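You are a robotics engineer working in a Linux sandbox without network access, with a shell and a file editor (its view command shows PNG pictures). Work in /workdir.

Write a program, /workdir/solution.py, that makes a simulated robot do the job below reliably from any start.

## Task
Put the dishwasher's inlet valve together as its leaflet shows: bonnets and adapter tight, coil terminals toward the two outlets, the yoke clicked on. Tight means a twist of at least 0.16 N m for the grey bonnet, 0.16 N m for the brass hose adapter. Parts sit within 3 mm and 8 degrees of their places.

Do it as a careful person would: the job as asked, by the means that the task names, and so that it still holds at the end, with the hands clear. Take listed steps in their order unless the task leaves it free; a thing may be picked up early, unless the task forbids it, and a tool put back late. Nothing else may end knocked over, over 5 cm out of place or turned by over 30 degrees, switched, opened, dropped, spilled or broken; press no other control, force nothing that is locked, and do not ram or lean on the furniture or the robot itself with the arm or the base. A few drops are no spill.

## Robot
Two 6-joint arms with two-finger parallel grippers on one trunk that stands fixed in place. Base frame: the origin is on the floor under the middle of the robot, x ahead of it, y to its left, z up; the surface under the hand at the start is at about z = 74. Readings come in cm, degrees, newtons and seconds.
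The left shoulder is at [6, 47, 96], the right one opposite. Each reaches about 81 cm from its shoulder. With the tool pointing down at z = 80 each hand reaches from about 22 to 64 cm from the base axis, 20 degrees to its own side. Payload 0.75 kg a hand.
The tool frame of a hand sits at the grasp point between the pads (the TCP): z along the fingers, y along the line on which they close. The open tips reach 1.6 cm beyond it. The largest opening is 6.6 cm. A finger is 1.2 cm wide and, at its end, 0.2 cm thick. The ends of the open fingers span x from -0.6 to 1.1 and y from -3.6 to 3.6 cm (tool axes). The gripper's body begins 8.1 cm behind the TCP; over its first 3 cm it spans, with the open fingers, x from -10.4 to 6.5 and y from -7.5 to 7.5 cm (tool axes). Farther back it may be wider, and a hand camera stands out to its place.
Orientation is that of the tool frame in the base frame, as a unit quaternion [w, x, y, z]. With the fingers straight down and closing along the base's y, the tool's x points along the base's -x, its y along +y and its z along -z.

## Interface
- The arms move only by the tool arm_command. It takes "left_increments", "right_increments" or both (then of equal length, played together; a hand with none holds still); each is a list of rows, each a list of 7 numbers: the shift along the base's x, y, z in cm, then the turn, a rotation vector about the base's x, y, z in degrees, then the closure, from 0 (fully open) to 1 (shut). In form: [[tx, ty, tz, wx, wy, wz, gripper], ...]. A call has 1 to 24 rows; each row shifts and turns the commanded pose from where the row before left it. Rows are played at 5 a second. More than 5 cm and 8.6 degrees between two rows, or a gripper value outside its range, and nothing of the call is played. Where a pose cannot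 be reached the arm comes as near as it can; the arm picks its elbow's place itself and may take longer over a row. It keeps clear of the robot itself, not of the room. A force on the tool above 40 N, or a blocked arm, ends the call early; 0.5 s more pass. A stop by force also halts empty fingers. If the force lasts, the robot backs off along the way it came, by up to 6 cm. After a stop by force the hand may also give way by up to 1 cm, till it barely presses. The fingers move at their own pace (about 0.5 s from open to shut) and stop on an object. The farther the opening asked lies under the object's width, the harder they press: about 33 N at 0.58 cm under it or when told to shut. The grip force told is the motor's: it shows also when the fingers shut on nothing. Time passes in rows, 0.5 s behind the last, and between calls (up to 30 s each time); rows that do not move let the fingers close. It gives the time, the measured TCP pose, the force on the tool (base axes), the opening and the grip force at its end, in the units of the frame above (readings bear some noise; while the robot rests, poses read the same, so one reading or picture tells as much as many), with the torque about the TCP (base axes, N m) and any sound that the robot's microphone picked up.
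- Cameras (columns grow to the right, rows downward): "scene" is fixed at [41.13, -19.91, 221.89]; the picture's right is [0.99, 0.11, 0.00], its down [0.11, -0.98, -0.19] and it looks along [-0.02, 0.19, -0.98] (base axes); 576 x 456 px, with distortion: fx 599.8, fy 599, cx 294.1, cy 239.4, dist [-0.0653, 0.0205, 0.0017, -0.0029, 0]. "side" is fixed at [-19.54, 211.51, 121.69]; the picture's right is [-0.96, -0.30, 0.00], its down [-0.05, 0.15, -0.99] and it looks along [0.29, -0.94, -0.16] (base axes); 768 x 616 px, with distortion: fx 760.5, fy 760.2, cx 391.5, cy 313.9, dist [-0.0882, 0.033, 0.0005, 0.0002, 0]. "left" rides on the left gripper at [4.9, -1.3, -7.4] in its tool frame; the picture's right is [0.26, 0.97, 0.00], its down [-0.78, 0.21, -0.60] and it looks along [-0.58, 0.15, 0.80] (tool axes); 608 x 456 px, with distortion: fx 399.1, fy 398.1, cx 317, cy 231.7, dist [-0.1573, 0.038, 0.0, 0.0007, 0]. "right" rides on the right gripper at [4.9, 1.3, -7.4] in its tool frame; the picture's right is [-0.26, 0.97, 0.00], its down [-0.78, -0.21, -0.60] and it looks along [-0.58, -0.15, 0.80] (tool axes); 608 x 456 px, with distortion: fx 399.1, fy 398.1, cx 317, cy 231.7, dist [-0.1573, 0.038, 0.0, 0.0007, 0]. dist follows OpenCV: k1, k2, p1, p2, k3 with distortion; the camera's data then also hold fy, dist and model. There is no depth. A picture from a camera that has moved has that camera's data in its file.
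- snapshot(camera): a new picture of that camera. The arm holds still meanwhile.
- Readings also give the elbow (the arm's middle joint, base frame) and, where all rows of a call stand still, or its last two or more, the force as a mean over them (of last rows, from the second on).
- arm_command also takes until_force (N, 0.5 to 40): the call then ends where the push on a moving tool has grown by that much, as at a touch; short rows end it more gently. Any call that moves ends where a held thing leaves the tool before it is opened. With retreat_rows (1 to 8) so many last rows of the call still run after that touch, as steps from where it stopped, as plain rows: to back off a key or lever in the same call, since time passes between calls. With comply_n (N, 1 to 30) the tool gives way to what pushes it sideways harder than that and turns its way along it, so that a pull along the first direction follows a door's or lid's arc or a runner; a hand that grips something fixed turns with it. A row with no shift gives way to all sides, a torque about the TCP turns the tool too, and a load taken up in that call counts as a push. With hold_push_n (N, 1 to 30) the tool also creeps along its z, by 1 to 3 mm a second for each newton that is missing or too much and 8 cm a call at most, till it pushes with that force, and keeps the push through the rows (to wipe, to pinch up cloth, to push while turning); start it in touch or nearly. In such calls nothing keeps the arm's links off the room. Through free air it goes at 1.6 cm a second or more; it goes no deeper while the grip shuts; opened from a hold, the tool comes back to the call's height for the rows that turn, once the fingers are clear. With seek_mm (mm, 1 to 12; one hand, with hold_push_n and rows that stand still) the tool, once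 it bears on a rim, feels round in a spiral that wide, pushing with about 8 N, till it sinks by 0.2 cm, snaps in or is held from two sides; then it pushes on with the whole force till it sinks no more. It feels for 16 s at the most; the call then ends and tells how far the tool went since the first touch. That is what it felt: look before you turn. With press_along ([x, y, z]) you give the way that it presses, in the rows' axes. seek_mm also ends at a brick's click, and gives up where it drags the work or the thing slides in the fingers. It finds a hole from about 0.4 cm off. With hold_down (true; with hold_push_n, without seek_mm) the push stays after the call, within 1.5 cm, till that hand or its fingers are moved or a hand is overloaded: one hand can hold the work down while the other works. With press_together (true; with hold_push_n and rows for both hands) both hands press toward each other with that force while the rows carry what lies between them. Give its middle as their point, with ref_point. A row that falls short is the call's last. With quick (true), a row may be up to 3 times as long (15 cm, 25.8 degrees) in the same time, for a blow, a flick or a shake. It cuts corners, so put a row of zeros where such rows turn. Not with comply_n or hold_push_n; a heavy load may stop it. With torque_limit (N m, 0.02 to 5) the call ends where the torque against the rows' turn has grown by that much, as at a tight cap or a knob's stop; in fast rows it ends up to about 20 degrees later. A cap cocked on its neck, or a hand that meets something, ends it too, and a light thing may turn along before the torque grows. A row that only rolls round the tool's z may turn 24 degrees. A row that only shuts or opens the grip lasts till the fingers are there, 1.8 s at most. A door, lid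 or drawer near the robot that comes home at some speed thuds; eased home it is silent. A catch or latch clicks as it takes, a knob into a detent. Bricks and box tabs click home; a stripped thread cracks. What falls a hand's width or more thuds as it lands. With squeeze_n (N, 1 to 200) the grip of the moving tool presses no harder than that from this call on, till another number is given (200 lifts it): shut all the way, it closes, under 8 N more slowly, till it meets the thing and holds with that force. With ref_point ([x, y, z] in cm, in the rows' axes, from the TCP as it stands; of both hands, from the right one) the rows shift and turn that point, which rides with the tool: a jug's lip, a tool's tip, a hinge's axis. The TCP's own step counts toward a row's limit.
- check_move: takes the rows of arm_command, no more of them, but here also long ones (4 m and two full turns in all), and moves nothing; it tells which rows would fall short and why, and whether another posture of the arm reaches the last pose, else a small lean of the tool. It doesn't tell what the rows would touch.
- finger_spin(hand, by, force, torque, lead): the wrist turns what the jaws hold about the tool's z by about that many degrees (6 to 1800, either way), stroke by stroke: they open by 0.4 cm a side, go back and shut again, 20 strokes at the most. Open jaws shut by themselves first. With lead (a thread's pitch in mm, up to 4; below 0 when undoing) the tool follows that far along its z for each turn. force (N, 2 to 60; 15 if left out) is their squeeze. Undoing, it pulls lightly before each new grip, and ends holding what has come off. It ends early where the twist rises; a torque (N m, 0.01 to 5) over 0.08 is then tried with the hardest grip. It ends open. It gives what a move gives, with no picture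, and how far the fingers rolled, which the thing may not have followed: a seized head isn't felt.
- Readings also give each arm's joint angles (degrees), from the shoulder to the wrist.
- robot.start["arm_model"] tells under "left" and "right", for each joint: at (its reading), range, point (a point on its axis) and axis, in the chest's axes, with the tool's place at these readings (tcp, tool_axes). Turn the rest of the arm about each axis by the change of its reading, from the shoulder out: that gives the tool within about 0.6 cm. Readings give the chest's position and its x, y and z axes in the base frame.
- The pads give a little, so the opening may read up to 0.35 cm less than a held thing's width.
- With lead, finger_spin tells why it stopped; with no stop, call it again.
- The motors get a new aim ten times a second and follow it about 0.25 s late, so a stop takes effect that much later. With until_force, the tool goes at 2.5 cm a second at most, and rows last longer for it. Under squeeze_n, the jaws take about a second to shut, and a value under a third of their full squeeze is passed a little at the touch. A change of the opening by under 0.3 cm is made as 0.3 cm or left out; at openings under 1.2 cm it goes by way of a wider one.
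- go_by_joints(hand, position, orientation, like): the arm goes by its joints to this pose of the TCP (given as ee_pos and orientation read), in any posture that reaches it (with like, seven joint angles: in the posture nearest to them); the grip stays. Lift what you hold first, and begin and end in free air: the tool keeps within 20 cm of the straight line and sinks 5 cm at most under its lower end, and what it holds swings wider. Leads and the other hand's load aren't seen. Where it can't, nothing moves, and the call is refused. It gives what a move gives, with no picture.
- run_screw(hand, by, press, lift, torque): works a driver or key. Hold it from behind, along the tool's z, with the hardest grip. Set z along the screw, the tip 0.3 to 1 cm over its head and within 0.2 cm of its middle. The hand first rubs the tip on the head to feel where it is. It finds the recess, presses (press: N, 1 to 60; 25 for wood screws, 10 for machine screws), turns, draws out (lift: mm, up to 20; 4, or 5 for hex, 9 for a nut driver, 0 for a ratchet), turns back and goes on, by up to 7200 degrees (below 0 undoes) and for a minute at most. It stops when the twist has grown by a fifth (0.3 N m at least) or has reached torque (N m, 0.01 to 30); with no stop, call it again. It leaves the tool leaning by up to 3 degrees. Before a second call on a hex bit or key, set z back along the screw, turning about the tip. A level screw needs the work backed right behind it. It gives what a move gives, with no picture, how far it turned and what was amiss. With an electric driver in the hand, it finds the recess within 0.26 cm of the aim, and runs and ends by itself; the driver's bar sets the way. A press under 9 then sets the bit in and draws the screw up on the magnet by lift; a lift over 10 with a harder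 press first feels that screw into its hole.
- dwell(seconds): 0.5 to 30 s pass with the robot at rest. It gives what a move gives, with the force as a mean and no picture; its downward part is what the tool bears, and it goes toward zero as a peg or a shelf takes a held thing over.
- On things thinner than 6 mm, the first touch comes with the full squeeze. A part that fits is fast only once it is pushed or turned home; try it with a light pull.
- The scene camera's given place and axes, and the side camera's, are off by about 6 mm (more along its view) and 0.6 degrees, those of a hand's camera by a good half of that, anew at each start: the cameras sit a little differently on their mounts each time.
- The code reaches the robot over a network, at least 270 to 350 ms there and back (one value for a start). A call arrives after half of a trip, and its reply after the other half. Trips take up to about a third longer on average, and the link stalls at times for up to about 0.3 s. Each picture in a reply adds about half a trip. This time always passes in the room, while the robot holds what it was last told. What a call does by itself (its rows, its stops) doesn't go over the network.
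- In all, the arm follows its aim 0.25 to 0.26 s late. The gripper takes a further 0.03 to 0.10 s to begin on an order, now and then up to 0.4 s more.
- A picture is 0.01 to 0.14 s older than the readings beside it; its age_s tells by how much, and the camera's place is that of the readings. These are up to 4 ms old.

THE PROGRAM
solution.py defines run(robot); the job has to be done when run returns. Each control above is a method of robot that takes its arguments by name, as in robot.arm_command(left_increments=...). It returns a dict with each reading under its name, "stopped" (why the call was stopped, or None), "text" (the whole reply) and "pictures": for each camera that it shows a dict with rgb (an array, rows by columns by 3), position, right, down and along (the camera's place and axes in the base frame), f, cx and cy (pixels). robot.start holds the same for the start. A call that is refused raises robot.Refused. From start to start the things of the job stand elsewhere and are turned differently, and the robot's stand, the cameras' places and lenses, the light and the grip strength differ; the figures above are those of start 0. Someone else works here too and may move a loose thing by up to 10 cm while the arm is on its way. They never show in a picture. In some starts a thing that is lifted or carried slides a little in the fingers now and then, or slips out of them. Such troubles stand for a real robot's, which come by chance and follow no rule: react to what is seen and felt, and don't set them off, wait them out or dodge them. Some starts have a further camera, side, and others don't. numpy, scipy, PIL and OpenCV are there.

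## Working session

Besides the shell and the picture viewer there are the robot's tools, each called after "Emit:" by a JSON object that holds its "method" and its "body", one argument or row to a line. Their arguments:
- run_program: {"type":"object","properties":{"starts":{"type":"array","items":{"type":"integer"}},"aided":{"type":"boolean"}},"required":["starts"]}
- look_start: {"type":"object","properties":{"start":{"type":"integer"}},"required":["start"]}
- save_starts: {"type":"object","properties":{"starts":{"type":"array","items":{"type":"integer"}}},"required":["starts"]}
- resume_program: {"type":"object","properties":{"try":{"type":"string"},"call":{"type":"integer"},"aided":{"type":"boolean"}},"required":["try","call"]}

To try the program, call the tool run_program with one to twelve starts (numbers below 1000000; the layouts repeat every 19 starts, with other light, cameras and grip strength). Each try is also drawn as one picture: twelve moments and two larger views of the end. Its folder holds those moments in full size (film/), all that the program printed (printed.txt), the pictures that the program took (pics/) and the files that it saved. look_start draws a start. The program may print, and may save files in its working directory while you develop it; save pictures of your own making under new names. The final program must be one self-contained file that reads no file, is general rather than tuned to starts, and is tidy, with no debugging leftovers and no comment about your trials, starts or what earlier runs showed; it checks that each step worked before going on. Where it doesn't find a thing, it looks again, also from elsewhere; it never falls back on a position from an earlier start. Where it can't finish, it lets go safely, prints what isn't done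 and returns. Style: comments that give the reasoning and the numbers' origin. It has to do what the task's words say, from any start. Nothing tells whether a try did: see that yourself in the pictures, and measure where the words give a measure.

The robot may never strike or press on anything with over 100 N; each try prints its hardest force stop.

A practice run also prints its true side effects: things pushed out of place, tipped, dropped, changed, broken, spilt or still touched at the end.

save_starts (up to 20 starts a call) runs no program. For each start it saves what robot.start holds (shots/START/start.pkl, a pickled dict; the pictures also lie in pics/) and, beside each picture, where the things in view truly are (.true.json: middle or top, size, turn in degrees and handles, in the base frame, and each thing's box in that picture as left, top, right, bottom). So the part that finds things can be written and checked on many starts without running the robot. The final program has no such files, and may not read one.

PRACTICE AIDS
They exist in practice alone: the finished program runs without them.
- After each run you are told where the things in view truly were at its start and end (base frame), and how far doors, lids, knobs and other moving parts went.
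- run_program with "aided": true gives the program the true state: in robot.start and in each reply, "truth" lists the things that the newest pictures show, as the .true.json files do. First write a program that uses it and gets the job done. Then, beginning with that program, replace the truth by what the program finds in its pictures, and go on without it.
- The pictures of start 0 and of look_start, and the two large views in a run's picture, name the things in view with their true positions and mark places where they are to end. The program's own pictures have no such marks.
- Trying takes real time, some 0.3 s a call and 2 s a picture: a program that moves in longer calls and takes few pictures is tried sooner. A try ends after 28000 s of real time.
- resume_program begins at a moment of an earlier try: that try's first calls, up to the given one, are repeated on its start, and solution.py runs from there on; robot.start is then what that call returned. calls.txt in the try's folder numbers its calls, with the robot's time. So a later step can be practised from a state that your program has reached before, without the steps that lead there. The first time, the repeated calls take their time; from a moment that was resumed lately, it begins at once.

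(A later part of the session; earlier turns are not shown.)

```bash
cd /workdir && cat src/f_arm.py src/g_bench.py
```

```text
SHOULDERS = {"left": (6.0, 47.0, 96.0), "right": (6.0, -47.0, 96.0)}
# The hand cameras as the robot reports them in the tool frame (shift, rotation vector).
MOUNTS = {"left": (4.87, -1.28, -7.38, -31.17, -23.98, 72.45), "right": (4.86, 1.28, -7.32, -25.69, -33.34, 100.85)}
WIDEST = 6.6
TIP = 1.69                           # the fingertips' z in the tool frame
PAD = np.array([0.33, 0, TIP - 0.4])  # where they hold a part
# Friction keeps each moving joint PLAY degrees behind its command, and gravity adds SAG.
PLAY, SAG = np.array([0.3, 0.9, 0.35, 0.12, 0.15, 0.2]), np.array([0, 0.7, 0.5, 0, -0.2, 0])
STROKE = 3.0  # well over the 1.8 cm within which friction holds the hand at its height


class Trouble(Exception):
    """A step didn't go as planned; the job looks around and plans anew."""


def finger_section(side, width, depth):
    """A finger's cross-section (x0, x1, y0, y1, z) at a depth behind its tip; it tapers toward the tip."""
    return (-0.12 - 0.36 * depth, 0.86 + 0.2 * depth,
            side * (width / 2 + 0.012 + 0.1 * depth), side * (width / 2 + 0.23 + 0.425 * depth), TIP - depth)


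def finger_shape(width):
    shape = Shape()
    for side in (-1, 1):
        near, far = finger_section(side, width, 0), finger_section(side, width, 9)
        shape.frustum(near, far)
        shape.line((0.05, near[2], TIP), (0.65, near[2], TIP), weight=4)
        for corner, depth in (((1, 3, 4), 2.2), ((0, 2, 4), 3.5)):
            shape.line(np.take(finger_section(side, width, 0.15), corner),
                       np.take(finger_section(side, width, depth), corner))
    return shape.done()


def box_points(low, high):
    grid = np.stack(np.meshgrid(*(np.linspace(a, b, int((b - a) / 1.7) + 2) for a, b in zip(low, high))), -1)
    grid = grid.reshape(-1, 3)
    return grid[np.sum((grid == low) | (grid == high), 1) + (grid[:, 2] == high[2]) > 1]


# The finger rail, the two camera mounts and the wrist, as the other hand's camera shows them, with 4 mm to spare.
HAND_BOXES = (((-3.0, -7.9, -12.5), (3.0, 7.9, -7.7)), ((3.0, -2.9, -9.5), (6.9, 2.9, -6.7)),
              ((-10.8, -3.5, -15), (-3.0, 3.5, -9.9)), ((-3.5, -3.5, -23), (3.5, 3.5, -17)))
HAND_POINTS = np.concatenate([box_points(low, high) for low, high in HAND_BOXES])


@functools.lru_cache(maxsize=200)
def hand_points(width):
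    """Points all over the hand, to keep it clear of things."""
    points = []
    for side in (-1, 1):
        for depth in (0, 0.4, 0.8, 1.3, 1.9, 2.6, 3.5, 4.6, 6, 7.5, 9):
            x0, x1, y0, y1, z = finger_section(side, width, depth)
            points += [(x, y, z) for x in np.linspace(x0, x1, 3 + (depth > 2)) for y in (y0, (y0 + y1) / 2, y1)]
    return np.r_[points, HAND_POINTS]


class Arm:
    """Moves one arm. All poses given to it are true ones; the filter's model turns them into readings."""

    def __init__(self, robot, name, belief):
        self.robot, self.name = robot, name
        self.shoulder = np.array(SHOULDERS[name])
        self.tool = Tool(belief, self.shoulder)
        self.camera = Link(belief, self.tool, step(MOUNTS[name]), (0.4, 0.4, 0.4, 0.4, 0.4, 0.4))
        self.read(robot.start)
        self.command = self.joints.copy()  # the commanded pose, as joint angles
        self.bias = -SAG                   # command less reading, apart from the friction
        self.closure = 0.0
        self.held, self.held_width = None, 0.0

    @property
    def joints(self):
        return self.tool.joints

    @property
    def pose(self):
        return self.tool.pose

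    def read(self, reply):
        w, x, y, z = reply[self.name + "_orientation"]
        tool = pose(reply[self.name + "_ee_pos"], Rotation.from_quat([x, y, z, w]).as_matrix())
        self.tool.joints = joint_angles(self.shoulder, tool)
        self.width = reply[self.name + "_gripper_width"]
        self.force = np.array(reply[self.name + "_force"])
        self.torque = np.array(reply[self.name + "_wrist_torque"])
        self.reply = reply

    def snapshot(self):
        picture = Picture(self.robot.snapshot(camera=self.name)["pictures"][self.name])
        # The camera's place is a later reading than the last move's, and the arm creeps in between.
        self.tool.joints = joint_angles(self.shoulder, picture.given @ inv(step(MOUNTS[self.name])))
        return picture

    def play(self, rows, **options):
        """Plays rows of shifts and turns. Returns why it was stopped, or None."""
        rows = [[*map(float, row), self.closure] for row in rows]
        for first in range(0, len(rows), 24):
            self.read(self.robot.arm_command(**{self.name + "_increments": rows[first:first + 24]}, **options))
            if self.reply["stopped"] or "hold_push_n" in options:
                self.command = self.joints.copy()
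            if "out of reach" in self.reply["text"]:
                self.go_by_joints(self.pose)
                raise Trouble(f"the {self.name} arm couldn't follow its rows")
            if self.held and self.closure == 1 and self.width < self.held_width - 0.45:
                self.held.lost, self.held = True, None
                raise Trouble("a part slipped out of the fingers")
            if self.reply["stopped"]:
                return self.reply["stopped"]
        return None

    def send(self, commands):
        """Plays commanded joint angles, one row each, through free air or into a light touch."""
        tools = [joint_frames(self.shoulder, joints)[-1] for joints in [self.command, *commands]]
        rows = []
        for a, b in zip(tools, tools[1:]):
            move = np.r_[b[:3, 3] - a[:3, 3], rotvec(b @ inv(a))]
            parts = int(max(norm(move[:3]) / 4.9, norm(move[3:]) / 8.5)) + 1
            rows += [move / parts] * parts
        self.command = commands[-1]
        if self.play(rows):
            raise Trouble(f"the {self.name} arm was stopped: {self.reply['stopped']}")

    def go_by_joints(self, goal):
        """A move that also makes the commanded pose known, which the rows only ever change."""
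        self.command = self.tool.joints_for(goal)
        tool = joint_frames(self.shoulder, self.command)[-1]
        x, y, z, w = Rotation.from_matrix(tool[:3, :3]).as_quat().tolist()
        self.read(self.robot.go_by_joints(hand=self.name, position=tool[:3, 3].tolist(), orientation=[w, x, y, z]))

    def follow(self, path):
        """Follows a path of joint readings, leading each joint by its friction."""
        lead, last, commands = self.command - self.joints, self.joints, []
        for joints in path:
            share = np.clip(np.abs(joints - last) / 0.1, 0, 1)
            lead = lead + share * (self.bias + PLAY * np.sign(joints - last) - lead)
            commands.append(joints + lead)
            last = joints
        moved = np.abs(path[-1] - [self.joints, *path][-min(4, len(path) + 1)]) > 0.4
        self.send(commands + commands[-1:] * 2)
        self.bias = self.bias + 0.5 * moved * (path[-1] - self.joints)

    def paced(self, corners, pace):
        """Rows along straight joint-space legs, at most `pace` cm or twice as many degrees apart, eased at the ends."""
        dense = np.array([corners[0], *(q for a, b in zip(corners, corners[1:]) for q in np.linspace(a, b, 13)[1:])])
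        tools = [joint_frames(self.shoulder, joints)[-1] for joints in dense]
        moves = [six(inv(a) @ b) for a, b in zip(tools, tools[1:])]
        length = np.cumsum([0, *(max(norm(m[:3]), norm(m[3:]) / 2) + 1e-6 for m in moves)])
        count = int(length[-1] / pace) + 1
        strides = np.r_[0.4, np.ones(count), 0.5, 0.2] if count > 2 else np.ones(count)
        marks = np.cumsum(strides) / strides.sum() * length[-1]
        return np.stack([np.interp(marks, length, column) for column in dense.T], 1)

    def slide(self, goal, pace=1.0):
        """Moves along a straight line."""
        start = self.pose
        move, spin = goal[:3, 3] - start[:3, 3], rotvec(goal @ inv(start))
        count = int(max(norm(move) / pace, norm(spin) / (5 * pace))) + 1
        tools = [pose(start[:3, 3] + s * move, rot(s * spin) @ start[:3, :3]) for s in np.arange(1, count + 1) / count]
        self.follow(np.clip(self.tool.joints_for(np.array(tools)), JOINT_LOW - 6, JOINT_HIGH + 3))

    def lift(self, height):
        self.slide(shift(z=height) @ self.pose, 0.8)

    def stroke(self, depth=0.0, change=0.0, sway=False):
        """Rises and comes straight down again, to `depth` under the commanded pose with a `change` of its joints.

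        The waist has no part in a plumb stroke, so friction holds it; `sway` shakes it loose at the top.
        """
        end = joint_frames(self.shoulder, self.command + change)[-1]
        swing_by = [-1.1, -1.1, -0.5, 0.0, 0.2, 0.2] if sway else [0.0]
        heights = [STROKE] * len(swing_by) + [*np.arange(0.2 - depth, STROKE - 0.1, 0.4)[::-1], *[-depth] * 3]
        commands = joint_angles(self.shoulder, np.array([shift(z=height) @ end for height in heights]))
        rise = np.linspace(self.command, commands[0], 4)[1:]
        commands[:len(swing_by), 0] += swing_by
        self.send([*rise, *commands])

    def correction(self, goal, turning=False):
        """The change of the joints that takes the tool to a pose, or only to its position."""
        return self.tool.joints_for(goal if turning else pose(goal[:3, 3], self.pose[:3, :3])) - self.joints

    def aim(self, goal, tolerance):
        """Rehearses a stroke until it ends on a pose.

        Friction makes single nudges jump by millimetres, but the same stroke ends within 0.3 mm each time.
        """
        for attempt in range(12):
            miss, askew = goal[:3, 3] - self.pose[:3, 3], norm(rotvec(goal @ inv(self.pose)))
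            if attempt and norm(miss[:2]) < tolerance * (1 + attempt / 12) and abs(miss[2]) < 0.1 and askew < 1:
                return
            if norm(miss) > 2 * STROKE or askew > 15:
                raise Trouble(f"the {self.name} hand is too far off to take aim")
            # From afar the stroke first stops short; close by, part of the miss is chance and is left alone.
            change = self.correction(shift(z=0.3 * (norm(miss) > 1)) @ goal, askew > 0.7)
            change *= 1.0 if norm(miss) > 0.15 else 0.6
            aside = abs(np.radians(change[0])) * norm((goal[:3, 3] - self.shoulder)[:2])
            self.stroke(change=change, sway=aside > 0.7 * tolerance)

    def open(self, width):
        self.closure = float(np.clip(1 - width / WIDEST, 0, 1))
        self.play([np.zeros(6)])

    def shut(self, squeeze):
        self.closure = 1.0
        self.play([np.zeros(6)] * 2, squeeze_n=squeeze)
        self.held_width = self.width


# ----------------------------------------------------------------------------
# What stands on the bench, and keeping track of it
# ----------------------------------------------------------------------------
TABLE = 74.0
PLATFORM = (18.5, 84.5)  # x of its front and z of its top, each with the arm's own margin of 1.3 cm
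DOWN = turn(180 * Y)


class Thing(Link):
    def __init__(self, belief, kind, place, doubt=1.0):
        super().__init__(belief, None, place, np.zeros(6))
        self.kind, self.shape = kind, kind.shape
        self.put(place, doubt)

    def put(self, place, doubt):
        """Declares the thing to be resting on the table, within about `doubt` cm of a place."""
        self.reset(None, place, self.rest_sigma(doubt, place))
        self.lost = False

    def rest_sigma(self, doubt, place):
        spins = not self.kind.round or abs(place[2, 2]) < 0.9
        return np.array([doubt, doubt, 0.01, 0.1, 0.1, min(doubt * 40 / self.kind.size, 8) if spins else 0.1])

    def slack(self):
        """How it is apt to stray unnoticed, in its parent's axes: in the hand, in the valve or on the table."""
        if isinstance(self.parent, Tool):
            return np.array([0.06, 0.01, 0.1, 0.5, 2.5, 0.5])
        if self.parent:
            return np.array([0.04, 0.04, 0.1, 1, 1, 0.1 if self.kind.round else 2])
        return self.rest_sigma(0.1, self.local)

    @property
    def pivot(self):
        return PAD if isinstance(self.parent, Tool) else apply(self.local, self.kind.middle)

    @property
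    def middle(self):
        return apply(self.pose, self.kind.middle)


class Bench:
    def __init__(self, robot):
        self.belief = Belief()
        self.arms = {name: Arm(robot, name, self.belief) for name in SHOULDERS}
        self.things = []
        self.leaflet = (leaflet_shape(200), shift(54, 0, TABLE))  # till it is found: wherever it might stand

    @property
    def present(self):
        return [thing for thing in self.things if not thing.lost]

    def in_front(self, arm, thing=None):
        """Shapes and places, in the camera's frame, of all that may hide a thing."""
        back = inv(arm.camera.pose)
        return [(finger_shape(arm.width), inv(arm.camera.local))] + [
            (other.shape, back @ other.pose) for other in self.present if other is not thing]

    def measure(self, arm, picture, thing, slack):
        """Matches a thing near its expected place, allowing it to have strayed by `slack` (sigmas in its parent)."""
        place = self.belief.relation(thing, arm.camera)[0]
        cov = 2 * self.belief.spread(thing, arm.camera) + thing.in_own_axes(slack) + reading_noise(place)
        place, information, support, in_view = match(picture, thing.shape, place, cov, self.in_front(arm, thing))
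        return place, np.linalg.solve(np.eye(6) + information @ reading_noise(place), information), support, in_view

    def check(self, arm, picture, thing):
        """Corrects a thing's place by a picture. True if it is there, False if it isn't, None if it can't be told."""
        slack = thing.slack()
        place, information, support, in_view = self.measure(arm, picture, thing, slack)
        if in_view < 0.2:
            return None
        if support < 0.62:
            wider = self.measure(arm, picture, thing, 5 * slack)
            if wider[2] > support + 0.12:
                place, information, support, in_view = wider
                slack = 3 * slack
        if support < 0.38:
            return None if in_view < 0.45 else False
        if self.belief.surprise(thing, arm.camera, place, information) > 3.5:
            thing.loosen(2 * slack)
        self.belief.update(thing, arm.camera, place, information)
        return True

    def look(self, arm, *focus):
        """Takes a picture and corrects the places of some things by it; each has to be about where it should."""
        picture = arm.snapshot()
        for thing in focus:
            if self.check(arm, picture, thing) is False:
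                thing.lost = thing is not arm.held
                raise Trouble(f"the {thing.kind.name} isn't where it should be")
        return picture

    def frontier(self, points):
        """How far each point is from the leaflet and from the robot's own platform."""
        platform = np.linalg.norm((points[:, ::2] - PLATFORM).clip(min=0), axis=1)
        shape, place = self.leaflet
        return np.minimum(platform, shape.distance(apply(inv(place), points)))

    def gap(self, points, ignore=()):
        """The least distance of some points from the leaflet and the things."""
        least = self.frontier(points).min()
        for thing in self.present:
            if thing not in ignore:
                local = apply(inv(thing.pose), points)
                local = local[np.linalg.norm(local, axis=1) < thing.kind.size + 3]
                if len(local):
                    least = min(least, thing.shape.distance(local).min())
        return least

    def clearance(self, tool, width, held=None):
        """The least distance of a hand, and of what it holds, from the table, the leaflet and the things."""
        points = hand_points(round(float(width), 1))
        if held is not None:
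            points = np.r_[points, apply(held.local, held.kind.points[::3])]
        points = apply(tool, points)
        return min(points[:, 2].min() - TABLE, self.gap(points, [held]))

    def route(self, arm, goal):
        """Corners of a path, in joint angles, over whatever stands between a hand and a pose; None if there is none."""
        start, last = arm.pose, arm.tool.joints_for(goal)
        if joint_room(last) < 0:
            return None
        ends = [(tool[:3, 3], self.clearance(tool, arm.width, arm.held)) for tool in (start, goal)]
        for rise, inward in ((0, 0), (1.5, 0), (3, 0), (5, 0), (5, 2), (8, 0), (8, 3), (12, 4), (17, 6), (12, 12)):
            # Drawing the hand in keeps it within reach and off the leaflet.
            over = [pose(rise * Z - inward * toward(heading(tool[:3, 3] - arm.shoulder))) @ tool
                    for tool in (start, goal)]
            corners = [arm.joints, *np.clip(arm.tool.joints_for(np.array(over)), JOINT_LOW, JOINT_HIGH), last]
            tools = (arm.tool.frames(joints)[-1] for joints in arm.paced(corners, 1.5))
            # 2 cm covers the sag of the arm; near its ends a path needn't be clearer than they are.
            if all(self.clearance(tool, arm.width, arm.held)
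                   >= min(2.0, *(gap - 0.2 + 0.3 * norm(tool[:2, 3] - end[:2]) for end, gap in ends)) for tool in tools):
                return corners
        return None

    def travel(self, arm, goal):
        corners = self.route(arm, goal)
        if corners is None:
            raise Trouble(f"the {arm.name} arm has no clear way")
        arm.follow(arm.paced(corners, 2.2 if arm.held else 3.2))
        # What the arm's model misses changes with its posture.
        arm.tool.base.loosen((0.01, 0.01, 0.01, 0.02, 0.02, 0.02))

    def face(self, arm, point, distance=18.0, earlier=()):
        """Takes a hand's camera to where it looks down on a point, if it can from another side than `earlier`.

        Returns the direction in which the camera then stands from the point.
        """
        spot = apply(arm.camera.local, distance * unit((0, -0.2, 1)))  # in the picture, just above the fingers
        outward = pose(point) @ turn(heading(point - arm.shoulder) * Z)
        tools = np.array([outward @ turn(-tilt * Y) @ DOWN @ turn(roll * Z) @ pose(-spot)
                          for tilt in (-15, 0, 15, 30, 45) for roll in range(0, 360, 30)])
        joints = arm.tool.joints_for(tools)
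        sides = ((tools @ arm.camera.local)[:, :3, 3] - point) / distance
        costs = 0.1 * np.abs(joints - arm.joints).sum(1) + 200 * (0.85 - sides[:, 2]).clip(min=0)
        costs += sum(100 * (0.7 - np.linalg.norm(sides - side, axis=1)).clip(min=0) for side in earlier)
        for index, in cheapest(np.where(joint_room(joints) > 3, costs, np.inf)):
            if self.clearance(tools[index], arm.width, arm.held) > 2 and self.route(arm, tools[index]):
                self.travel(arm, tools[index])
                return sides[index]
        raise Trouble(f"the {arm.name} hand has nowhere to look from")

    def use(self, arm):
        """Sends the other arm to its own side."""
        for other in self.arms.values():
            if other is not arm and norm((other.pose - parking(other))[:3, 3]) > 6:
                self.travel(other, parking(other))


def parking(arm):
    return pose(arm.shoulder * (0, 1.07, 0) + (32, 0, 102)) @ DOWN


def reading_noise(place):
    """Covariance that the unsteadiness of a camera's read pose (0.15 mm, 0.04 degrees) gives to a place seen."""
    carry = adjoint(inv(place))
    return carry @ np.diag(np.square([0.015] * 3 + [0.04] * 3)) @ carry.T
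```

```bash
cd /workdir && cat src/h_find.py src/i_plan.py src/j_job.py
```

```text
# ----------------------------------------------------------------------------
# Finding things
# ----------------------------------------------------------------------------
class Shot:
    """A picture with the readings that go with it, so that it can be used again once the arm is known better."""

    def __init__(self, arm):
        self.arm, self.picture = arm, arm.snapshot()
        self.joints, self.width = arm.joints, arm.width

    @property
    def camera(self):
        return self.arm.tool.frames(self.joints)[-1] @ self.arm.camera.local

    def sees(self, points, others=(), margin=3):
        """Which points are in the picture and hidden neither by the fingers nor by `others` (shape, place)."""
        camera = self.camera
        local = apply(inv(camera), points)
        seen = (local[:, 2] > 1) & self.picture.inside(self.picture.project(local), margin)
        for shape, place in [(finger_shape(self.width), camera @ inv(self.arm.camera.local)), *others]:
            seen[seen] = ~shape.hides(apply(inv(place), camera[:3, 3]), apply(inv(place), points[seen]))
        return seen


class Finder:
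    def __init__(self, bench):
        self.bench = bench
        self.sides = []  # (point, direction) of the views so far

    def shoot(self, arm, point, distance):
        self.bench.use(arm)
        earlier = [side for other, side in self.sides if norm(other - point) < 6]
        self.sides.append((point, self.bench.face(arm, point, distance, earlier)))
        return Shot(arm)

    def sweep(self, start, distance):
        """Yields pictures till all that the arms can work on has been in view, beginning near a point."""
        cells = np.mgrid[22:73:3.0, -30:43:3.0, TABLE + 1:TABLE + 2].reshape(3, -1).T
        while len(cells):
            first = np.linalg.norm(cells - start, axis=1).argmin()
            start = cells[np.linalg.norm(cells - cells[first], axis=1) < 0.4 * distance].mean(0)
            arm = min(self.bench.arms.values(), key=lambda arm: norm(arm.shoulder - start))
            cells = np.delete(cells, first, 0)
            try:
                shot = self.shoot(arm, start, distance)
            except Trouble:
                continue
            near = np.linalg.norm(cells - shot.camera[:3, 3], axis=1) < 1.35 * distance
            cells = cells[~(near & shot.sees(cells, margin=25) & shot.sees(cells + 2 * Z) & shot.sees(cells - Z))]
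            yield shot


# ----------------------------------------------------------------------------
# Choosing grasps and places to set things down
# ----------------------------------------------------------------------------
GAP = 1.2            # the open fingers are this much wider than the part
PLUMB_REACH = 55.0   # from a shoulder, with the fingers straight down and the elbow well bent
HAND_CORNERS = np.array([(x, y, high[2]) for low, high in HAND_BOXES for x in (low[0], high[0])
                         for y in (low[1], high[1])])


class Grasps:
    """All the ways to take one kind of part, as tool poses in the part's frame (but for its like turns)."""

    def __init__(self, kind):
        rows = []
        for number, (point, axis, width) in enumerate(kind.grips):
            closing = np.eye(4) if axis is None else pose(rotation=swing(Y, axis))
            for depth, pitch, flip in itertools.product((0.6, 0.35, 0.1), range(-180, 180, 15), (0, 180)):
                if flip and len(kind.spins) > 1:
                    continue
                # What is to be screwed is held on the roll axis; the rest in the middle of the fingertips.
                across = 0.05 if kind.screws and pitch == 0 else 0.33
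                tool = pose(point) @ closing @ turn(pitch * Y) @ DOWN @ turn(flip * Z) @ shift(-across, 0, depth - TIP)
                if kind.shape.distance(apply(tool, hand_points(width + 0.3))).min() > 0.03:
                    fits = number == 0 and abs(pitch) <= (0 if kind.screws else 45)
                    rows.append((tool, width, fits, 40 * (0.6 - depth) + 4 * number))
        self.tools, self.widths, self.fits, self.costs = map(np.array, zip(*rows))


grasps_of = functools.lru_cache(maxsize=None)(Grasps)


def pose_cost(arm, tools, widths, rise=6.0):
    """How awkward each of a stack of tool poses is; infinite where the arm or the table rules it out."""
    joints = arm.tool.joints_for(tools)
    room = np.minimum(joint_room(joints), joint_room(arm.tool.joints_for(shift(z=rise) @ tools)))
    up = tools[..., 2, :]
    tips = (up[..., 3] + TIP * up[..., 2] + np.minimum(-0.12 * up[..., 0], 0.86 * up[..., 0])
            - np.abs(up[..., 1]) * ((widths + GAP) / 2 + 0.23))
    body = up[..., 3] + (up[..., :3] @ HAND_CORNERS.T).min(-1)
    tilt = np.degrees(np.arccos(np.clip(-up[..., 2], -1, 1)))
    # The pads turn a part that they don't meet squarely, so the closing axis should be level.
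    cost = (tilt + 150 * np.abs(up[..., 1]) + 150 / (room.clip(min=0) + 2)
            + 0.04 * np.abs(joints[..., 5]) + 0.1 * np.abs(joints[..., 3]))
    return np.where((room > 1.5) & (tips > TABLE + 0.1) & (body > TABLE + 0.6) & (tilt < 60), cost, np.inf)


class Planner:
    def __init__(self, bench, body, worker):
        self.bench, self.body, self.worker = bench, body, worker
        self.reserved = []  # places that the body is going to pass
        # The mat is convex, so it is there wherever things stood around; 3 cm more stay within their footprints.
        spots = np.concatenate([apply(thing.pose, thing.kind.points)[:, :2] for thing in bench.present])
        self.mat = cv2.convexHull(spots.astype(np.float32))

    def on_mat(self, points):
        """How far within the known mat each point lies."""
        return np.array([cv2.pointPolygonTest(self.mat, (float(x), float(y)), True) for x, y, *_ in points])

    def hand_fits(self, tool, width, part, margin):
        """Whether the open hand can come straight down to a pose without touching anything but the part."""
        points = apply(tool, hand_points(round(float(width), 1)))
        return self.bench.gap(np.concatenate([points + height * Z for height in (0, 0.8, 1.8, 3)]), [part]) > margin

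    def pick_options(self, arm, part):
        """A function that gives, for the index of a grasp, its cheapest turn that is clear: (cost, tool in the part)."""
        grasps = grasps_of(part.kind)
        tools = part.kind.spins[:, None] @ grasps.tools
        costs = pose_cost(arm, part.pose @ tools, grasps.widths) + grasps.costs

        @functools.lru_cache(maxsize=None)
        def best(index):
            width = grasps.widths[index] + GAP
            for margin, extra in ((0.8, 0), (0.2, 25)):
                for spin, in cheapest(costs[:, index]):
                    tool = part.pose @ tools[spin, index]
                    raised = apply(inv(part.pose) @ shift(z=1.5) @ tool, hand_points(round(float(width), 1)))
                    if part.shape.distance(raised).min() > 0.2 and self.hand_fits(tool, width, part, margin):
                        return costs[spin, index] + extra, tools[spin, index]
            return np.inf, None

        return costs.min(0), best

    def fit_option(self, arm, seat, part, grasp, width):
        """The best way to bring a part, held by a grasp, into its seat: (cost, its turn in the body)."""
        if seat.kind.screws and (angle_between(grasp[:3, 2], -Z) > 5 or norm(grasp[:2, 3]) > 0.45):
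            return np.inf, None
        tools = self.body.pose @ shift(*seat.at, seat.free) @ part.kind.spins @ grasp
        costs = pose_cost(arm, tools, width, seat.gates[0] - seat.free + STROKE)
        if seat.kind.screws:
            # Screwing starts at the far end of the hand's roll.
            costs += np.where(arm is self.worker, 0.5 * np.abs(arm.tool.joints_for(tools)[:, 5] + 150), np.inf)
        for margin, extra in ((0.6, 0), (0.04, 10)):
            for spin, in cheapest(costs):
                if self.hand_fits(tools[spin], width + 1.0, part, margin):
                    return costs[spin] + extra, part.kind.spins[spin]
        return np.inf, None

    def elbow_room(self, spots, part):
        """How far each spot on the table is from all else."""
        points = np.c_[spots, np.full(len(spots), TABLE + 0.25)]
        others = [(thing.shape, thing.pose) for thing in self.bench.present if thing is not part]
        others += [(BODY.shape, place) for place in self.reserved]
        return np.min([self.bench.frontier(points) - 3] + [shape.distance(apply(inv(place), points + height * Z))
                                                           for shape, place in others for height in (0, 1)], 0)

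    def spots(self, part):
        """Free spots on the mat, and the cost of working from each."""
        x, y, width, height = cv2.boundingRect(self.mat)
        spots = np.mgrid[x:x + width:2.0, y:y + height:2.0].reshape(2, -1).T
        radius = np.linalg.norm(part.kind.points - part.kind.middle, axis=1).max()
        spots = spots[self.on_mat(spots) > 1]
        room, reach = self.elbow_room(spots, part) - radius, np.linalg.norm(spots - self.worker.shoulder[:2], axis=1)
        costs = (10 * (reach - PLUMB_REACH + 1).clip(min=0) + 5 * (34 - reach).clip(min=0) + 12 * (5 - room).clip(min=0)
                 + 0.7 * np.linalg.norm(spots - part.middle[:2], axis=1))
        return spots[room > 0.7], costs[room > 0.7]

    def place_option(self, arm, part, grasp, width, spots, spot_costs):
        """The most useful way to set down a part held by a grasp: (cost, pose to let go in, pose it comes to rest in)."""
        kind, stances = part.kind, []
        for (rest, moves), spin in itertools.product(kind.rests, kind.spins[::max(len(kind.spins) // 2, 1)]):
            rest = rest @ spin
            for lean in {0} if moves else {0, kind.lean, -kind.lean}:
                stance = kind.standing(turn(lean * (rest @ grasp)[:3, 1]) @ pose(rotation=rest[:3, :3]))
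                if (stance @ grasp)[2, 2] < -0.5 and abs((stance @ grasp)[2, 1]) < 0.2:
                    stances.append((stance, rest, 300 * moves + abs(lean), moves == 1))
        near = np.flatnonzero(np.linalg.norm(spots - arm.shoulder[:2], axis=1) < 72)
        near = near[np.argsort(spot_costs[near] + 2 * np.linalg.norm(spots[near] - arm.shoulder[:2], axis=1).clip(min=55))]
        near = near[:60]
        if not stances or not len(near):
            return np.inf, None, None
        frames = np.array([shift(*spot, TABLE) for spot in spots[near]])[:, None] @ RESTRICTOR.spins
        homeward = self.worker.shoulder[:2] - spots[near]
        costs = []
        for stance, _, cost, lying in stances:
            # A lying part is righted by a hand that leans in from its top, so that should face the shoulder.
            top = (frames @ stance)[..., :2, 2]
            facing = np.sum(top * homeward[:, None], -1) / np.linalg.norm(homeward, axis=1)[:, None]
            costs.append(pose_cost(arm, frames @ stance @ grasp, width, 4.0) + cost + spot_costs[near, None]
                         + 100 * lying * (1 - facing))
        costs = np.array(costs)
        for index, spot, yaw in cheapest(costs, 300):
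            stance, rest = (frames[spot, yaw] @ each for each in stances[index][:2])
            if self.hand_fits(stance @ grasp, width + GAP, part, 0.8):
                return costs[index, spot, yaw], stance, rest
        return np.inf, None, None

    def direct(self, parts, seat):
        """The best grasp from which one of the parts goes straight into the seat: (cost, arm, part, grasp, width)."""
        choice, grasps = (np.inf,), grasps_of(seat.kind)
        for arm, part in itertools.product(self.bench.arms.values(), parts):
            bounds, best = self.pick_options(arm, part)
            for index, in cheapest(np.where(grasps.fits, bounds, np.inf)):
                if bounds[index] < choice[0]:
                    cost = self.fit_option(arm, seat, part, grasps.tools[index], grasps.widths[index])[0]
                    if cost + bounds[index] < choice[0]:
                        choice = min(choice, (cost + best(index)[0], arm, part, best(index)[1], grasps.widths[index]),
                                     key=lambda option: option[0])
        return choice

    def relay(self, parts):
        """The best grasp for moving one of the parts to a handier place or onto its foot; returns as `direct`."""
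        choice = (np.inf,)
        for part in parts:
            grasps, spots = grasps_of(part.kind), self.spots(part)
            for arm in self.bench.arms.values():
                bounds, best = self.pick_options(arm, part)
                for index, in cheapest(bounds):
                    if bounds[index] < choice[0] and best(index)[0] < choice[0]:
                        cost = self.place_option(arm, part, grasps.tools[index], grasps.widths[index], *spots)[0]
                        choice = min(choice, (cost + best(index)[0], arm, part, best(index)[1], grasps.widths[index]),
                                     key=lambda option: option[0])
        return choice


# ----------------------------------------------------------------------------
# Handling parts
# ----------------------------------------------------------------------------
PITCH = 0.2   # of both threads
TWIST = 0.22  # N m: the 0.16 that is asked for, and twice the scatter of the torque reading
PRESS = 15.0  # N


def heard(arm, sound):
    return sound in arm.reply["text"].lower()


class Job:
    def __init__(self, bench):
        self.bench = bench
        self.steps = leaflet_steps()
        self.body = next(thing for thing in bench.things if thing.kind is BODY)
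        self.worker = min(bench.arms.values(), key=lambda arm: norm(arm.shoulder - self.body.middle))
        self.planner = Planner(bench, self.body, self.worker)

    def descend(self, arm, goal, gate, tolerance, *focus):
        """Takes aim `gate` cm over the pose that `goal` gives, checks by eye, and comes down to it in one stroke."""
        for _ in range(4):
            arm.aim(shift(z=gate) @ goal(), tolerance)
            self.bench.look(arm, *focus)
            miss = (shift(z=gate) @ goal() - arm.pose)[:3, 3]
            if norm(miss[:2]) < 1.5 * tolerance and abs(miss[2]) < 0.3:
                break
        arm.stroke(gate - miss[2])
        return arm.pose[2, 3] - goal()[2, 3]

    def gate(self, tool, width, held=None):
        """The least height over a pose at which a hand that is still a little off touches nothing."""
        points = hand_points(round(float(width), 1))
        if held is not None:
            points = np.r_[points, apply(held.local, held.kind.points[::3])]
        points = apply(tool, points)
        return next((height for height in np.arange(0.8, 5, 0.4) if self.bench.gap(points + height * Z, [held]) > 0.7), 5)

    def grip(self, arm, part, grasp, width, squeeze):
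        """Closes the fingers on a part, with the tool at `grasp` in the part's frame."""
        focus = [self.body, part] if part.parent is self.body else [part]

        def goal():
            return part.pose @ grasp

        self.bench.use(arm)
        gate = self.gate(goal(), width)
        self.bench.travel(arm, shift(z=gate + STROKE) @ goal())
        arm.open(width + GAP)
        self.bench.look(arm, *focus)
        if self.descend(arm, goal, gate, 0.1, *focus) > 0.4:
            raise Trouble(f"the fingers didn't get down to the {part.kind.name}")
        arm.shut(squeeze)
        if not -0.45 < arm.width - width < 0.25:
            raise Trouble(f"the fingers didn't close squarely on the {part.kind.name}")

    def take(self, arm, part, grasp, width):
        self.grip(arm, part, grasp, width, part.kind.squeeze)
        if part.kind.round:
            # A round part's own turn is arbitrary: from here on its y is the closing axis, as in the grasps.
            part.local = part.local @ turn((heading(grasp[:3, 1]) - 90) * Z)
        part.attach(arm.tool)
        part.loosen((0.06, 0.3, 0.05, 2, 1, 2))
        arm.held = part
        self.centre_in_hand(arm, part, apply(grasp, PAD) * (0, 0, 1))

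    def centre_in_hand(self, arm, part, point):
        """The pads have centred the part between them and squared it up."""
        closing = part.local[1, :3]
        axis = np.round(closing) if abs(closing).max() > 0.9 else closing
        squared = pose(rotation=swing(part.local[:3, :3] @ axis, Y))
        pivot = apply(part.local, point)
        centred = pose(pivot * (1, 0, 1)) @ squared @ pose(-pivot) @ part.local
        information = np.zeros((6, 6))
        information[:3, :3] = np.outer(axis, axis) / 0.02 ** 2
        information[3:, 3:] = (np.eye(3) - np.outer(axis, axis)) / 0.7 ** 2
        self.bench.belief.update(part, arm.tool, centred, information)

    def let_go(self, arm, width):
        part, arm.held = arm.held, None
        part.attach(self.body if part is not self.body else None)
        arm.open(width)
        arm.lift(4.0)

    def set_down(self, arm):
        part, width = arm.held, arm.width + 0.1
        cost, stance, rest = self.planner.place_option(arm, part, inv(part.local), width, *self.planner.spots(part))
        if stance is None:
            raise Trouble(f"there is no room for the {part.kind.name}")

        def goal():
            return shift(z=-0.05) @ stance @ inv(part.local)

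        gate = self.gate(goal(), width, part)
        self.bench.travel(arm, shift(z=gate + STROKE) @ goal())
        self.bench.look(arm, part)
        self.descend(arm, goal, gate, 0.2, part)
        moved = (part.pose - stance)[:2, 3]
        self.let_go(arm, width + GAP)
        part.put(shift(*moved) @ rest, 0.4 + 0.04 * angle_between(stance[:3, 2], rest[:3, 2]))
        self.bench.face(arm, part.middle)
        self.bench.look(arm, part)

    def fit(self, arm, seat, spin):
        """Brings the held part into its seat, down to where it can be let go."""
        part, body = arm.held, self.body

        def tool_at(height):
            return body.pose @ shift(*seat.at, height) @ spin @ inv(part.local)

        self.bench.travel(arm, tool_at(seat.gates[0] + STROKE))
        self.bench.look(arm, body, part)
        for gate, end in zip(seat.gates, [*seat.gates[1:], seat.free]):
            short = self.descend(arm, lambda: tool_at(end), gate - end, 0.035 if end == seat.free else 0.1, body, part)
        body.loosen(body.rest_sigma(0.05, body.local))
        return short

    def roll(self, arm, seat, idle, pull):
        """Turns the gripped part as far as the hand can roll, or till it is tight. Returns the twist reached.

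        Pressing down lets friction on the mat hold the body against the twist, up to about 0.3 N m; beyond that
        the body turns along, which spares the thread. `idle` gathers the torques read while the thread runs
        free, which are mostly the wrist's own friction.
        """
        twists = []
        while (room := JOINT_HIGH[5] - 10 - arm.joints[5]) > 8 and len(twists) < 5:
            axis, start = joint_frames(arm.shoulder, arm.joints)[-1][:3, 2], arm.joints[5]
            # The last turn before the seat goes in short calls, so that the body isn't swung far.
            free_run = 0 if twists else (seat.free - seat.home) / PITCH * 360 - 70 - seat.turned
            count = int(np.clip(min(room, free_run) / 4, 2, 21))
            rows = [np.r_[pull / 3, 0, 0, 0]] * 3 + [np.r_[0, 0, 0, 4 * axis]] * count
            stopped = arm.play(rows, hold_push_n=PRESS, torque_limit=0.12 if count > 2 else 0.5)
            reading, pull = float(arm.torque @ -axis), 0 * pull
            twist = reading - np.median(idle or [0.12])
            seat.turned += arm.joints[5] - start
            if twist > TWIST and twists:
                return twist
            if stopped or twist > 0.08:
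                twists.append(twist)
            else:
                twists.clear()
                idle.append(reading)
        return np.mean(twists[-3:]) if len(twists) > 3 else 0.0

    def screw_grasp(self, arm, part):
        """The grasp on the roll axis, with the hand rolled as far back as it goes."""
        height, width = part.kind.screws
        upright = pose(apply(part.pose, (0, 0, height))) @ DOWN @ shift(0, 0, 0.6 - TIP)
        back = JOINT_LOW[5] + 10 - arm.tool.joints_for(upright)[5]
        return inv(part.pose) @ upright @ turn(back * Z), width

    def screw(self, seat):
        arm, part, idle = self.worker, seat.part, []
        # The press bends the arm outward by about 4 mm at each stroke, and the body would creep away with it.
        station = part.middle - 0.4 * toward(heading(part.middle - arm.shoulder))
        for _ in range(12):
            if arm.closure < 1:
                self.grip(arm, part, *self.screw_grasp(arm, part), 200)
            else:
                arm.shut(200)
            turned, pull = seat.turned, (station - part.middle) * (1, 1, 0)
            twist = self.roll(arm, seat, idle, unit(pull) * min(norm(pull), 1.0))
            sunk = min(PITCH * (seat.turned - turned) / 360, part.local[2, 3] - seat.home)
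            part.local = shift(z=-sunk) @ part.local
            part.loosen((0, 0, 0.05, 0, 0, 0))
            self.body.loosen(np.multiply((0.25, 0.25, 0, 0, 0, 1.5), 3 if twist else 1), part.middle)
            arm.open(arm.width + GAP)
            arm.lift(4.0)
            self.bench.look(arm, self.body, part)
            if twist > 0.2:
                return
        raise Trouble(f"the {part.kind.name} doesn't get tight")
```

```bash
cd /workdir && cat lab.py collect.py exp2.py tools.py ed.py build.sh; cat layouts.py
```

```text
"""dev harness: recording robot wrapper, truth-based things"""
import pickle,sys,time
from work import *
import work
from tools import draw
np.set_printoptions(precision=2,suppress=True,linewidth=170)
from shapes_dev import place_of
class Rec:
    def __init__(s,robot): s.r=robot; s.start=robot.start; s.log=[]; s.truth=robot.start.get('truth'); s.Refused=robot.Refused; s.n=0
    def __getattr__(s,name):
        if name.startswith('_'): raise AttributeError(name)
        def f(**k):
            r=getattr(s.r,name)(**k); s.log.append((name,k,r)); s.n+=1
            if r.get('truth'): s.truth=r['truth']
            extra=[l for l in r['text'].split('\n') if l and not l.startswith(('left','right','chest','t:','stopped'))]
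            if name!='snapshot' and (r.get('stopped') or extra): log(f'   <{s.n}>',(r.get('stopped') or '')[:110],*extra)
            return r
        return f
    def save(s): pickle.dump((s.start,s.log),open('log.pkl','wb'))
    def __getstate__(s): return dict(n=s.n,log=[],truth=s.truth)
    def __setstate__(s,d): s.__dict__.update(d)
def log(*a): print(*a,file=open('log.txt','a'))
def aimed(arm,target,dist,tilt,az,roll=0):
    """tool pose: tool axis through target, TCP dist before it; tilt outward along az"""
    R=rot([0,0,az])@rot([0,-tilt,0])@DOWN[:3,:3]@rot([0,0,roll])
    return pose(np.array(target)-R[:,2]*dist,R)
KINDS={'inlet valve body':BODY,'green flow restrictor':RESTRICTOR,'yellow strainer':STRAINER,'brass hose adapter':ADAPTER,'red diaphragm':DIAPHRAGM,'steel plunger':PLUNGER,'grey bonnet':BONNET,'blue coil':BLUE_COIL,'orange coil':ORANGE_COIL,'black yoke':YOKE,'plunger block':BLOCK}
def kind_named(n): return next(k for k in vars(work).values() if isinstance(k,Kind) and k.name==n)
Kind.__reduce__=lambda k:(kind_named,(k.name,))
def front0(p): return ((np.array([61.9,12.1,74])-p)@toward(-8)+.5*(p[:,2]-74))*.89
def truth(R,t):
    L=[x for x in R.truth or [] if KINDS.get(x['name']) is t.kind]
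    return min(L,key=lambda x:norm(x['centre']-t.middle)) if L else None
def rel(b,t):
    R=b.arms['left'].robot; x=truth(R,t); y=truth(R,b.things[0])
    return x and y and f"{apply(inv(place_of(y)),x['centre'])} t{x['tilt']} y{(x['yaw']-y['yaw'])%360:.0f} body{y['centre'][:2]} {y['yaw']}"
def trace():
    """wrap methods with logging"""
    def wrapm(cls,name,after):
        f=getattr(cls,name)
        def g(s,*a,**k):
            r=f(s,*a,**k); after(s,r,*a,**k); return r
        setattr(cls,name,g)
    def m(s,r,arm,pic,t,slack): s.lastm=getattr(s,'lastm',[])+[f's{r[2]:.2f}v{r[3]:.2f}']
    wrapm(Bench,'measure',m)
    f=Bench.check
    def check(s,arm,pic,t):
        p0=t.middle; s.lastm=[]; r=f(s,arm,pic,t); x=truth(arm.robot,t)
        e=(apply(t.pose,inv(place_of(x))[:3,:3]@(x['centre']-place_of(x)[:3,3]))-x['centre'])*10 if x else ''
        log(f'  [{arm.robot.n}] {t.kind.name}',r,*s.lastm,'d',((t.middle-p0)*10).round(1),'err',np.round(e,1) if x else ''); return r
    Bench.check=check
    wrapm(Arm,'aim',lambda s,r,T,tol:log(f'  [{s.robot.n}] aimed',((s.pose-T)[:3,3]*10).round(1)))
    wrapm(Job,'descend',lambda s,r,arm,goal,gate,*a:log(f'  [{arm.robot.n}] down {gate:.1f}',((arm.pose-goal())[:3,3]*10).round(1),'F',arm.force))
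    wrapm(Job,'take',lambda s,r,arm,t,G,w:log(f' [{arm.robot.n}] took {t.kind.name} {arm.name} tilt {angle_between(arm.pose[:3,2],-Z):.0f} pitch {angle_between(G[:3,2],-Z):.0f} w {arm.width} q',arm.joints.round()))
    f2=Arm.play
    def play(s,rows,**k):
        q=s.joints[5]; r=f2(s,rows,**k)
        if 'hold_push_n' in k: log(f'  [{s.robot.n}] roll {s.joints[5]-q:.0f} {"STOP" if r else ""} z {s.pose[2,3]:.2f} F',s.force,'T %.2f'%(s.torque@-s.pose[:3,2]),'w',s.width,[(x['centre'],x['yaw']) for x in s.robot.truth if 'body' in x['name'] or norm(x['centre']-s.pose[:3,3])<2.8 and ('bonnet' in x['name'] or 'adapter' in x['name'] or 'yoke' in x['name'])])
        return r
    Arm.play=play
    wrapm(Job,'set_down',lambda s,r,arm:log(f' [{arm.robot.n}] set down',arm.pose[:3,3]))
def aided_bench(robot,arms=('right','left')):
    R=Rec(robot); b=Bench(R); b.leaflet=(leaflet_shape(44),pose((61.9,12.1,74),rot(-8*Z)))
    for t in R.truth:
        if t['name'] in KINDS: b.things.append(Thing(b.belief,KINDS[t['name']],place_of(t),.08))
    body=b.things[0]; cov0=b.belief.cov.copy(); M=[]
    for a in b.arms.values(): a.go_by_joints(parking(a))
    for h in arms:
        arm=b.arms[h]; b.use(arm); c=body.pose[:3,3]+Z*2; hd=heading(c-arm.shoulder)
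        for i,(d,tl,az,roll) in enumerate([(17,25,0,0),(15,15,50,60),(12,20,-50,-90),(10,10,0,90),(9,35,0,-150),(8,0,0,-30),(8,25,60,150)]):
            for extra in (0,10,20,30):
                T=aimed(arm,c,d,tl+extra,hd+az*(1-extra/40),roll)
                if b.route(arm,T): b.travel(arm,T); break
            else: continue
            pic=arm.snapshot()
            if not any(m[0] is arm for m in M):
                pl,inf,su,v=match(pic,finger_shape(6.6),inv(arm.camera.local),b.belief.spread(arm.tool,arm.camera)); M.append((arm,arm.joints,arm.tool,pl,inf)); b.belief.update(arm.tool,arm.camera,pl,inf)
            pl,inf,su,v=b.measure(arm,pic,body,np.zeros(6))
            if su>.5: M.append((arm,arm.joints,body,pl,inf)); b.belief.update(body,arm.camera,pl,inf)
    now={a:a.joints for a in b.arms.values()}
    for it in range(3):
        b.belief.cov=cov0.copy()
        for arm,q,t,pl,inf in M: arm.tool.joints=q; b.belief.update(t,arm.camera,pl,inf)
    for a,q in now.items(): a.tool.joints=q
    return b
def dump(j,name):
    pickle.dump(j,open(f'{name}.pkl','wb')); print('checkpoint',name,'call',j.worker.robot.n)
def resume(robot,path):
    j=pickle.load(open(path,'rb')); R=j.worker.robot; R.r=robot; R.start=robot.start; R.Refused=robot.Refused
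    for t in j.bench.things: t.shape=t.kind.shape
    for a,b in zip(j.steps,leaflet_steps()): a.__dict__.update({k:v for k,v in vars(b).items() if k!='part'})
    return j
import sys; sys.path.insert(0,'/workdir')
from lab import *
def run(robot):
    R=Rec(robot); b=Bench(R); F=Finder(b); out=[]; seen={}
    def keep(tag,shot):
        d=dict(R.log[-1][2]['pictures'][shot.arm.name]); d['rgb']=cv2.imencode('.png',d['rgb'])[1]; out.append((tag,shot.arm.name,shot.joints,shot.width,d)); R.log.clear()
        for t in R.truth: seen[(t['name'],tuple(t['centre']))]=t
    for a in b.arms.values(): a.go_by_joints(parking(a))
    for a in b.arms.values(): a.shut(200); print(a.reply[a.name+'_grip_force']); a.open(6.6)
    for shot in F.sweep(np.array([30,40,75.]),30): keep('sweep',shot)
    for t in seen.values():
        if t['name'] in KINDS: b.things.append(Thing(b.belief,KINDS[t['name']],place_of(t),.08))
    body=next(t for t in b.things if t.kind is BODY)
    for a in b.arms.values():
        for d in (27,25,23,21,20,20):
            try: keep('cal',F.shoot(a,body.middle,d))
            except Trouble as e: print(e)
    pickle.dump((out,list(seen.values()),{k:v for k,v in robot.start.items() if k!='pictures'}),open('survey.pkl','wb'))
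    print(len(out),len(b.things),[(t['centre'],t['yaw'],t['size']) for t in seen.values() if t['name']=='valve leaflet'])
import sys; sys.path.insert(0,'/workdir')
from lab import *
def bring(j,seat):
    b=j.bench; P=j.planner
    for k in range(5):
        parts=[t for t in b.present if t.kind is seat.kind and t.parent is None]; t0=time.time()
        c=P.direct(parts,seat); d=np.isfinite(c[0])
        if not d: c=P.relay(parts)
        log('==',seat.kind.name,'direct' if d else 'relay','%.0f %.1fs'%(c[0],time.time()-t0))
        _,arm,t,G,w=c; j.take(arm,t,G,w); arm.lift(2); b.look(arm,t)
        cost,spin=P.fit_option(arm,seat,t,inv(t.local),w)
        if spin is None: j.set_down(arm); continue
        short=j.fit(arm,seat,spin); b.look(arm,j.body,t); print(seat.kind.name,'short %.2f'%short,rel(b,t)); return arm,t,w
def finish(j,seat,arm,t,w):
    j.let_go(arm,w+1); t.reset(j.body,shift(*seat.at,seat.home),t.slack()); seat.part=t; j.bench.look(arm,j.body,t); print('   ',rel(j.bench,t),t.local[:3,3])
def run(robot):
    trace(); b=aided_bench(robot); j=Job(b)
    try:
        for seat in j.steps[:7]:
            if seat.kind is not ADAPTER: finish(j,seat,*bring(j,seat))
        dump(j,'c1')
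        arm,t,w=bring(j,j.steps[7]); dump(j,'c2')
    finally: j.worker.robot.save()
import pickle,sys
from work import *
np.set_printoptions(precision=2,suppress=True,linewidth=170)
from mont import mont
def tool_of(s,h):
    q=s[h+'_orientation']; return pose(s[h+'_ee_pos'],Rotation.from_quat([*q[1:],q[0]]).as_matrix())
def snaps(run):
    st,log=pickle.load(open(f'/workdir/runs/{run}/log.pkl','rb')); out=[]
    for n,k,r,s in log:
        if n=='snapshot': out.append((k['camera'],r['pictures'][k['camera']],s,r.get('truth')))
    return st,out
def true_pose(t):
    return pose([*t['centre'][:2],74],rot([0,0,t['yaw']]))
def draw(pic,items,scale=2,blind=None,im=None):
    if im is None: im=cv2.resize(pic.rgb[:,:,::-1],None,fx=scale,fy=scale,interpolation=cv2.INTER_CUBIC)
    for i,(sh,pl) in enumerate(items):
        k,P,uv,n,w=pic.outline(sh,pl,[x for j,x in enumerate(items) if j!=i])
        for u in uv: cv2.circle(im,tuple(np.round(((u+0.5)*scale-0.5)*16).astype(int)),16,[(255,0,255),(0,255,0),(0,255,255),(255,255,0)][i%4],-1,cv2.LINE_AA,4)
    return im
def dark(pic):
    m=(pic.planes[...,0]<50).astype(np.uint8); m=cv2.morphologyEx(m,cv2.MORPH_OPEN,np.ones((15,15)))
    n,l=cv2.connectedComponents(m); ids=set(l[-1])|set(l[130:,0])|set(l[200:,-1]); ids.discard(0)
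    return cv2.dilate(np.isin(l,list(ids)).astype(np.uint8),np.ones((9,9)))>0
def fit(pic,sh,pl,reaches=(16,12,8,6,4,3,2,2),blind=None,sig=(1,1,1,5,5,5),others=()):
    for r in reaches:
        k,P,uv,n,w=pic.outline(sh,pl,others,blind)
        if len(k)<6: return pl,0,0
        e,q=pic.nearest_edges(uv,n,r); J=pic.slopes(pl,P,n); x=np.zeros(6)
        for it in range(4):
            W=w*q*robust(e-J@x,r*(1.5,1,.7,.6)[it])
            x=np.linalg.solve(J.T@(J*W[:,None])+np.diag(1/np.array(sig)**2)*r*r/4,J.T@(W*e))
        pl=pl@step(x)
    return pl,(w*q*robust(e-J@x,1.5)).sum()/w.sum(),len(k)
def fitdims(make,par,free,views,iters=8,reach=3,sig=(1,1,1,5,5,5),verbose=True):
    """views: list of [pic,place,blind]"""
    for it in range(iters):
        sh=make(**par); shs=[]
        for f in free:
            for dlt in (0.002,-0.002):
                s2=make(**{**par,f:par[f]+dlt})
                if len(s2.creases)==len(sh.creases) and len(s2.walls)==len(sh.walls): break
            shs.append((s2,dlt))
        H=np.eye(len(free))*10; g=np.zeros(len(free)); sc=[]
        for v in views:
            pic,pl,blind=v[:3]
            pl,s,_=fit(pic,sh,pl,(reach,2),blind,sig); v[1]=pl; sc.append(s)
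            k,P,uv,n,w=pic.outline(sh,pl,(),blind)
            if len(k)<10: continue
            e,q=pic.nearest_edges(uv,n,reach); W=w*q*robust(e,reach*(1.2 if it<iters/2 else 0.7)); J=pic.slopes(pl,P,n); eye=inv(pl)[:3,3]
            K=np.stack([np.sum((pic.project(apply(pl,s2.edges(eye)[0][k]))-uv)*n,1)/dlt for s2,dlt in shs],1)
            A=J.T@(J*W[:,None])+np.diag(1/np.array(sig)**2);B=J.T@(K*W[:,None])
            H+=K.T@(K*W[:,None])-B.T@np.linalg.solve(A,B); g+=K.T@(W*e)-B.T@np.linalg.solve(A,J.T@(W*e))
        x=np.linalg.solve(H,g)*1.3
        for f,d in zip(free,x): par[f]+=d
    sd=np.sqrt(np.diag(inv(H)))
    if verbose: print(' '.join(f'{f}={par[f]:.3f}({s:.3f})' for f,s in zip(free,sd)),'score',np.mean(sc).round(2))
    return par
def coarse(pic,sh,pl,blind,reach=30):
    k,P,uv,n,w=pic.outline(sh,pl,(),blind)
    if len(k)<6: return pl
    m=pic.best_shifts(uv,n,w,reach); v,u=np.unravel_index(m.argmax(),m.shape)
    c=uv.mean(0); a,b=pic.rays([c,c+(u-reach,v-reach)])
    return pose(rotation=swing(a,b))@pl
def sub(path,a,b):
    s=open(path).read(); assert s.count(a)==1,(path,a,s.count(a)); open(path,'w').write(s.replace(a,b))
def between(path,a,b,new):
    s=open(path).read(); assert s.count(a)==1,(path,a,s.count(a)); i=s.index(a); k=s.index(b,i+1) if b else len(s); open(path,'w').write(s[:i]+new+s[k:])
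cd /workdir; cat src/*.py > work.py
import json,glob,numpy as np,cv2
def layout(i):
    T={}
    for f in glob.glob(f'/workdir/shots/{i}/pics/*.true.json'):
        for t in json.load(open(f))['things']: T[(t['name'],tuple(t['centre']))]=t
    return list(T.values())
if __name__=='__main__':
    from mont import mont
    ims=[]; k=5
    for i in range(19):
        im=np.full((95*k,75*k,3),235,np.uint8); P=lambda x,y:(int((x-5)*k),int((50-y)*k))
        for s in (47,-47): cv2.circle(im,P(6,s),58*k,(180,180,180),1)
        for g in range(10,80,10): cv2.line(im,P(g,50),P(g,-45),(215,215,215))
        for g in range(-40,50,10): cv2.line(im,P(5,g),P(80,g),(215,215,215) if g else (150,150,150))
        for t in layout(i):
            n=t['name']; c=next((v for w,v in dict(red=(0,0,220),blue=(220,60,0),orange=(0,130,255),green=(0,160,0),yellow=(0,210,230),grey=(130,130,130),black=(0,0,0),brass=(0,130,170),steel=(255,0,255),block=(60,100,150),body=(170,200,200)).items() if w in n.split()),(200,150,200))
            sz=t.get('size',[2,2,2]); x,y=t['centre'][:2]
            if 'bonnet' in n: sz=[6,4.2]
            b=cv2.boxPoints((P(x,y),(sz[0]*k,sz[1]*k),-t.get('yaw',0))); cv2.fillPoly(im,[b.astype(int)],c)
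            if c==(200,150,200): cv2.putText(im,n[:22],P(x-8,y),0,.35,(0,0,0))
            if 'body' in n: a=np.radians(t['yaw']); cv2.line(im,P(x,y),P(x+6*np.sin(a),y-6*np.cos(a)),(0,0,0),2)
        cv2.putText(im,str(i),(5,20),0,.7,(0,0,0),2); ims.append(im)
    mont(ims,'v/a.png',5)
```

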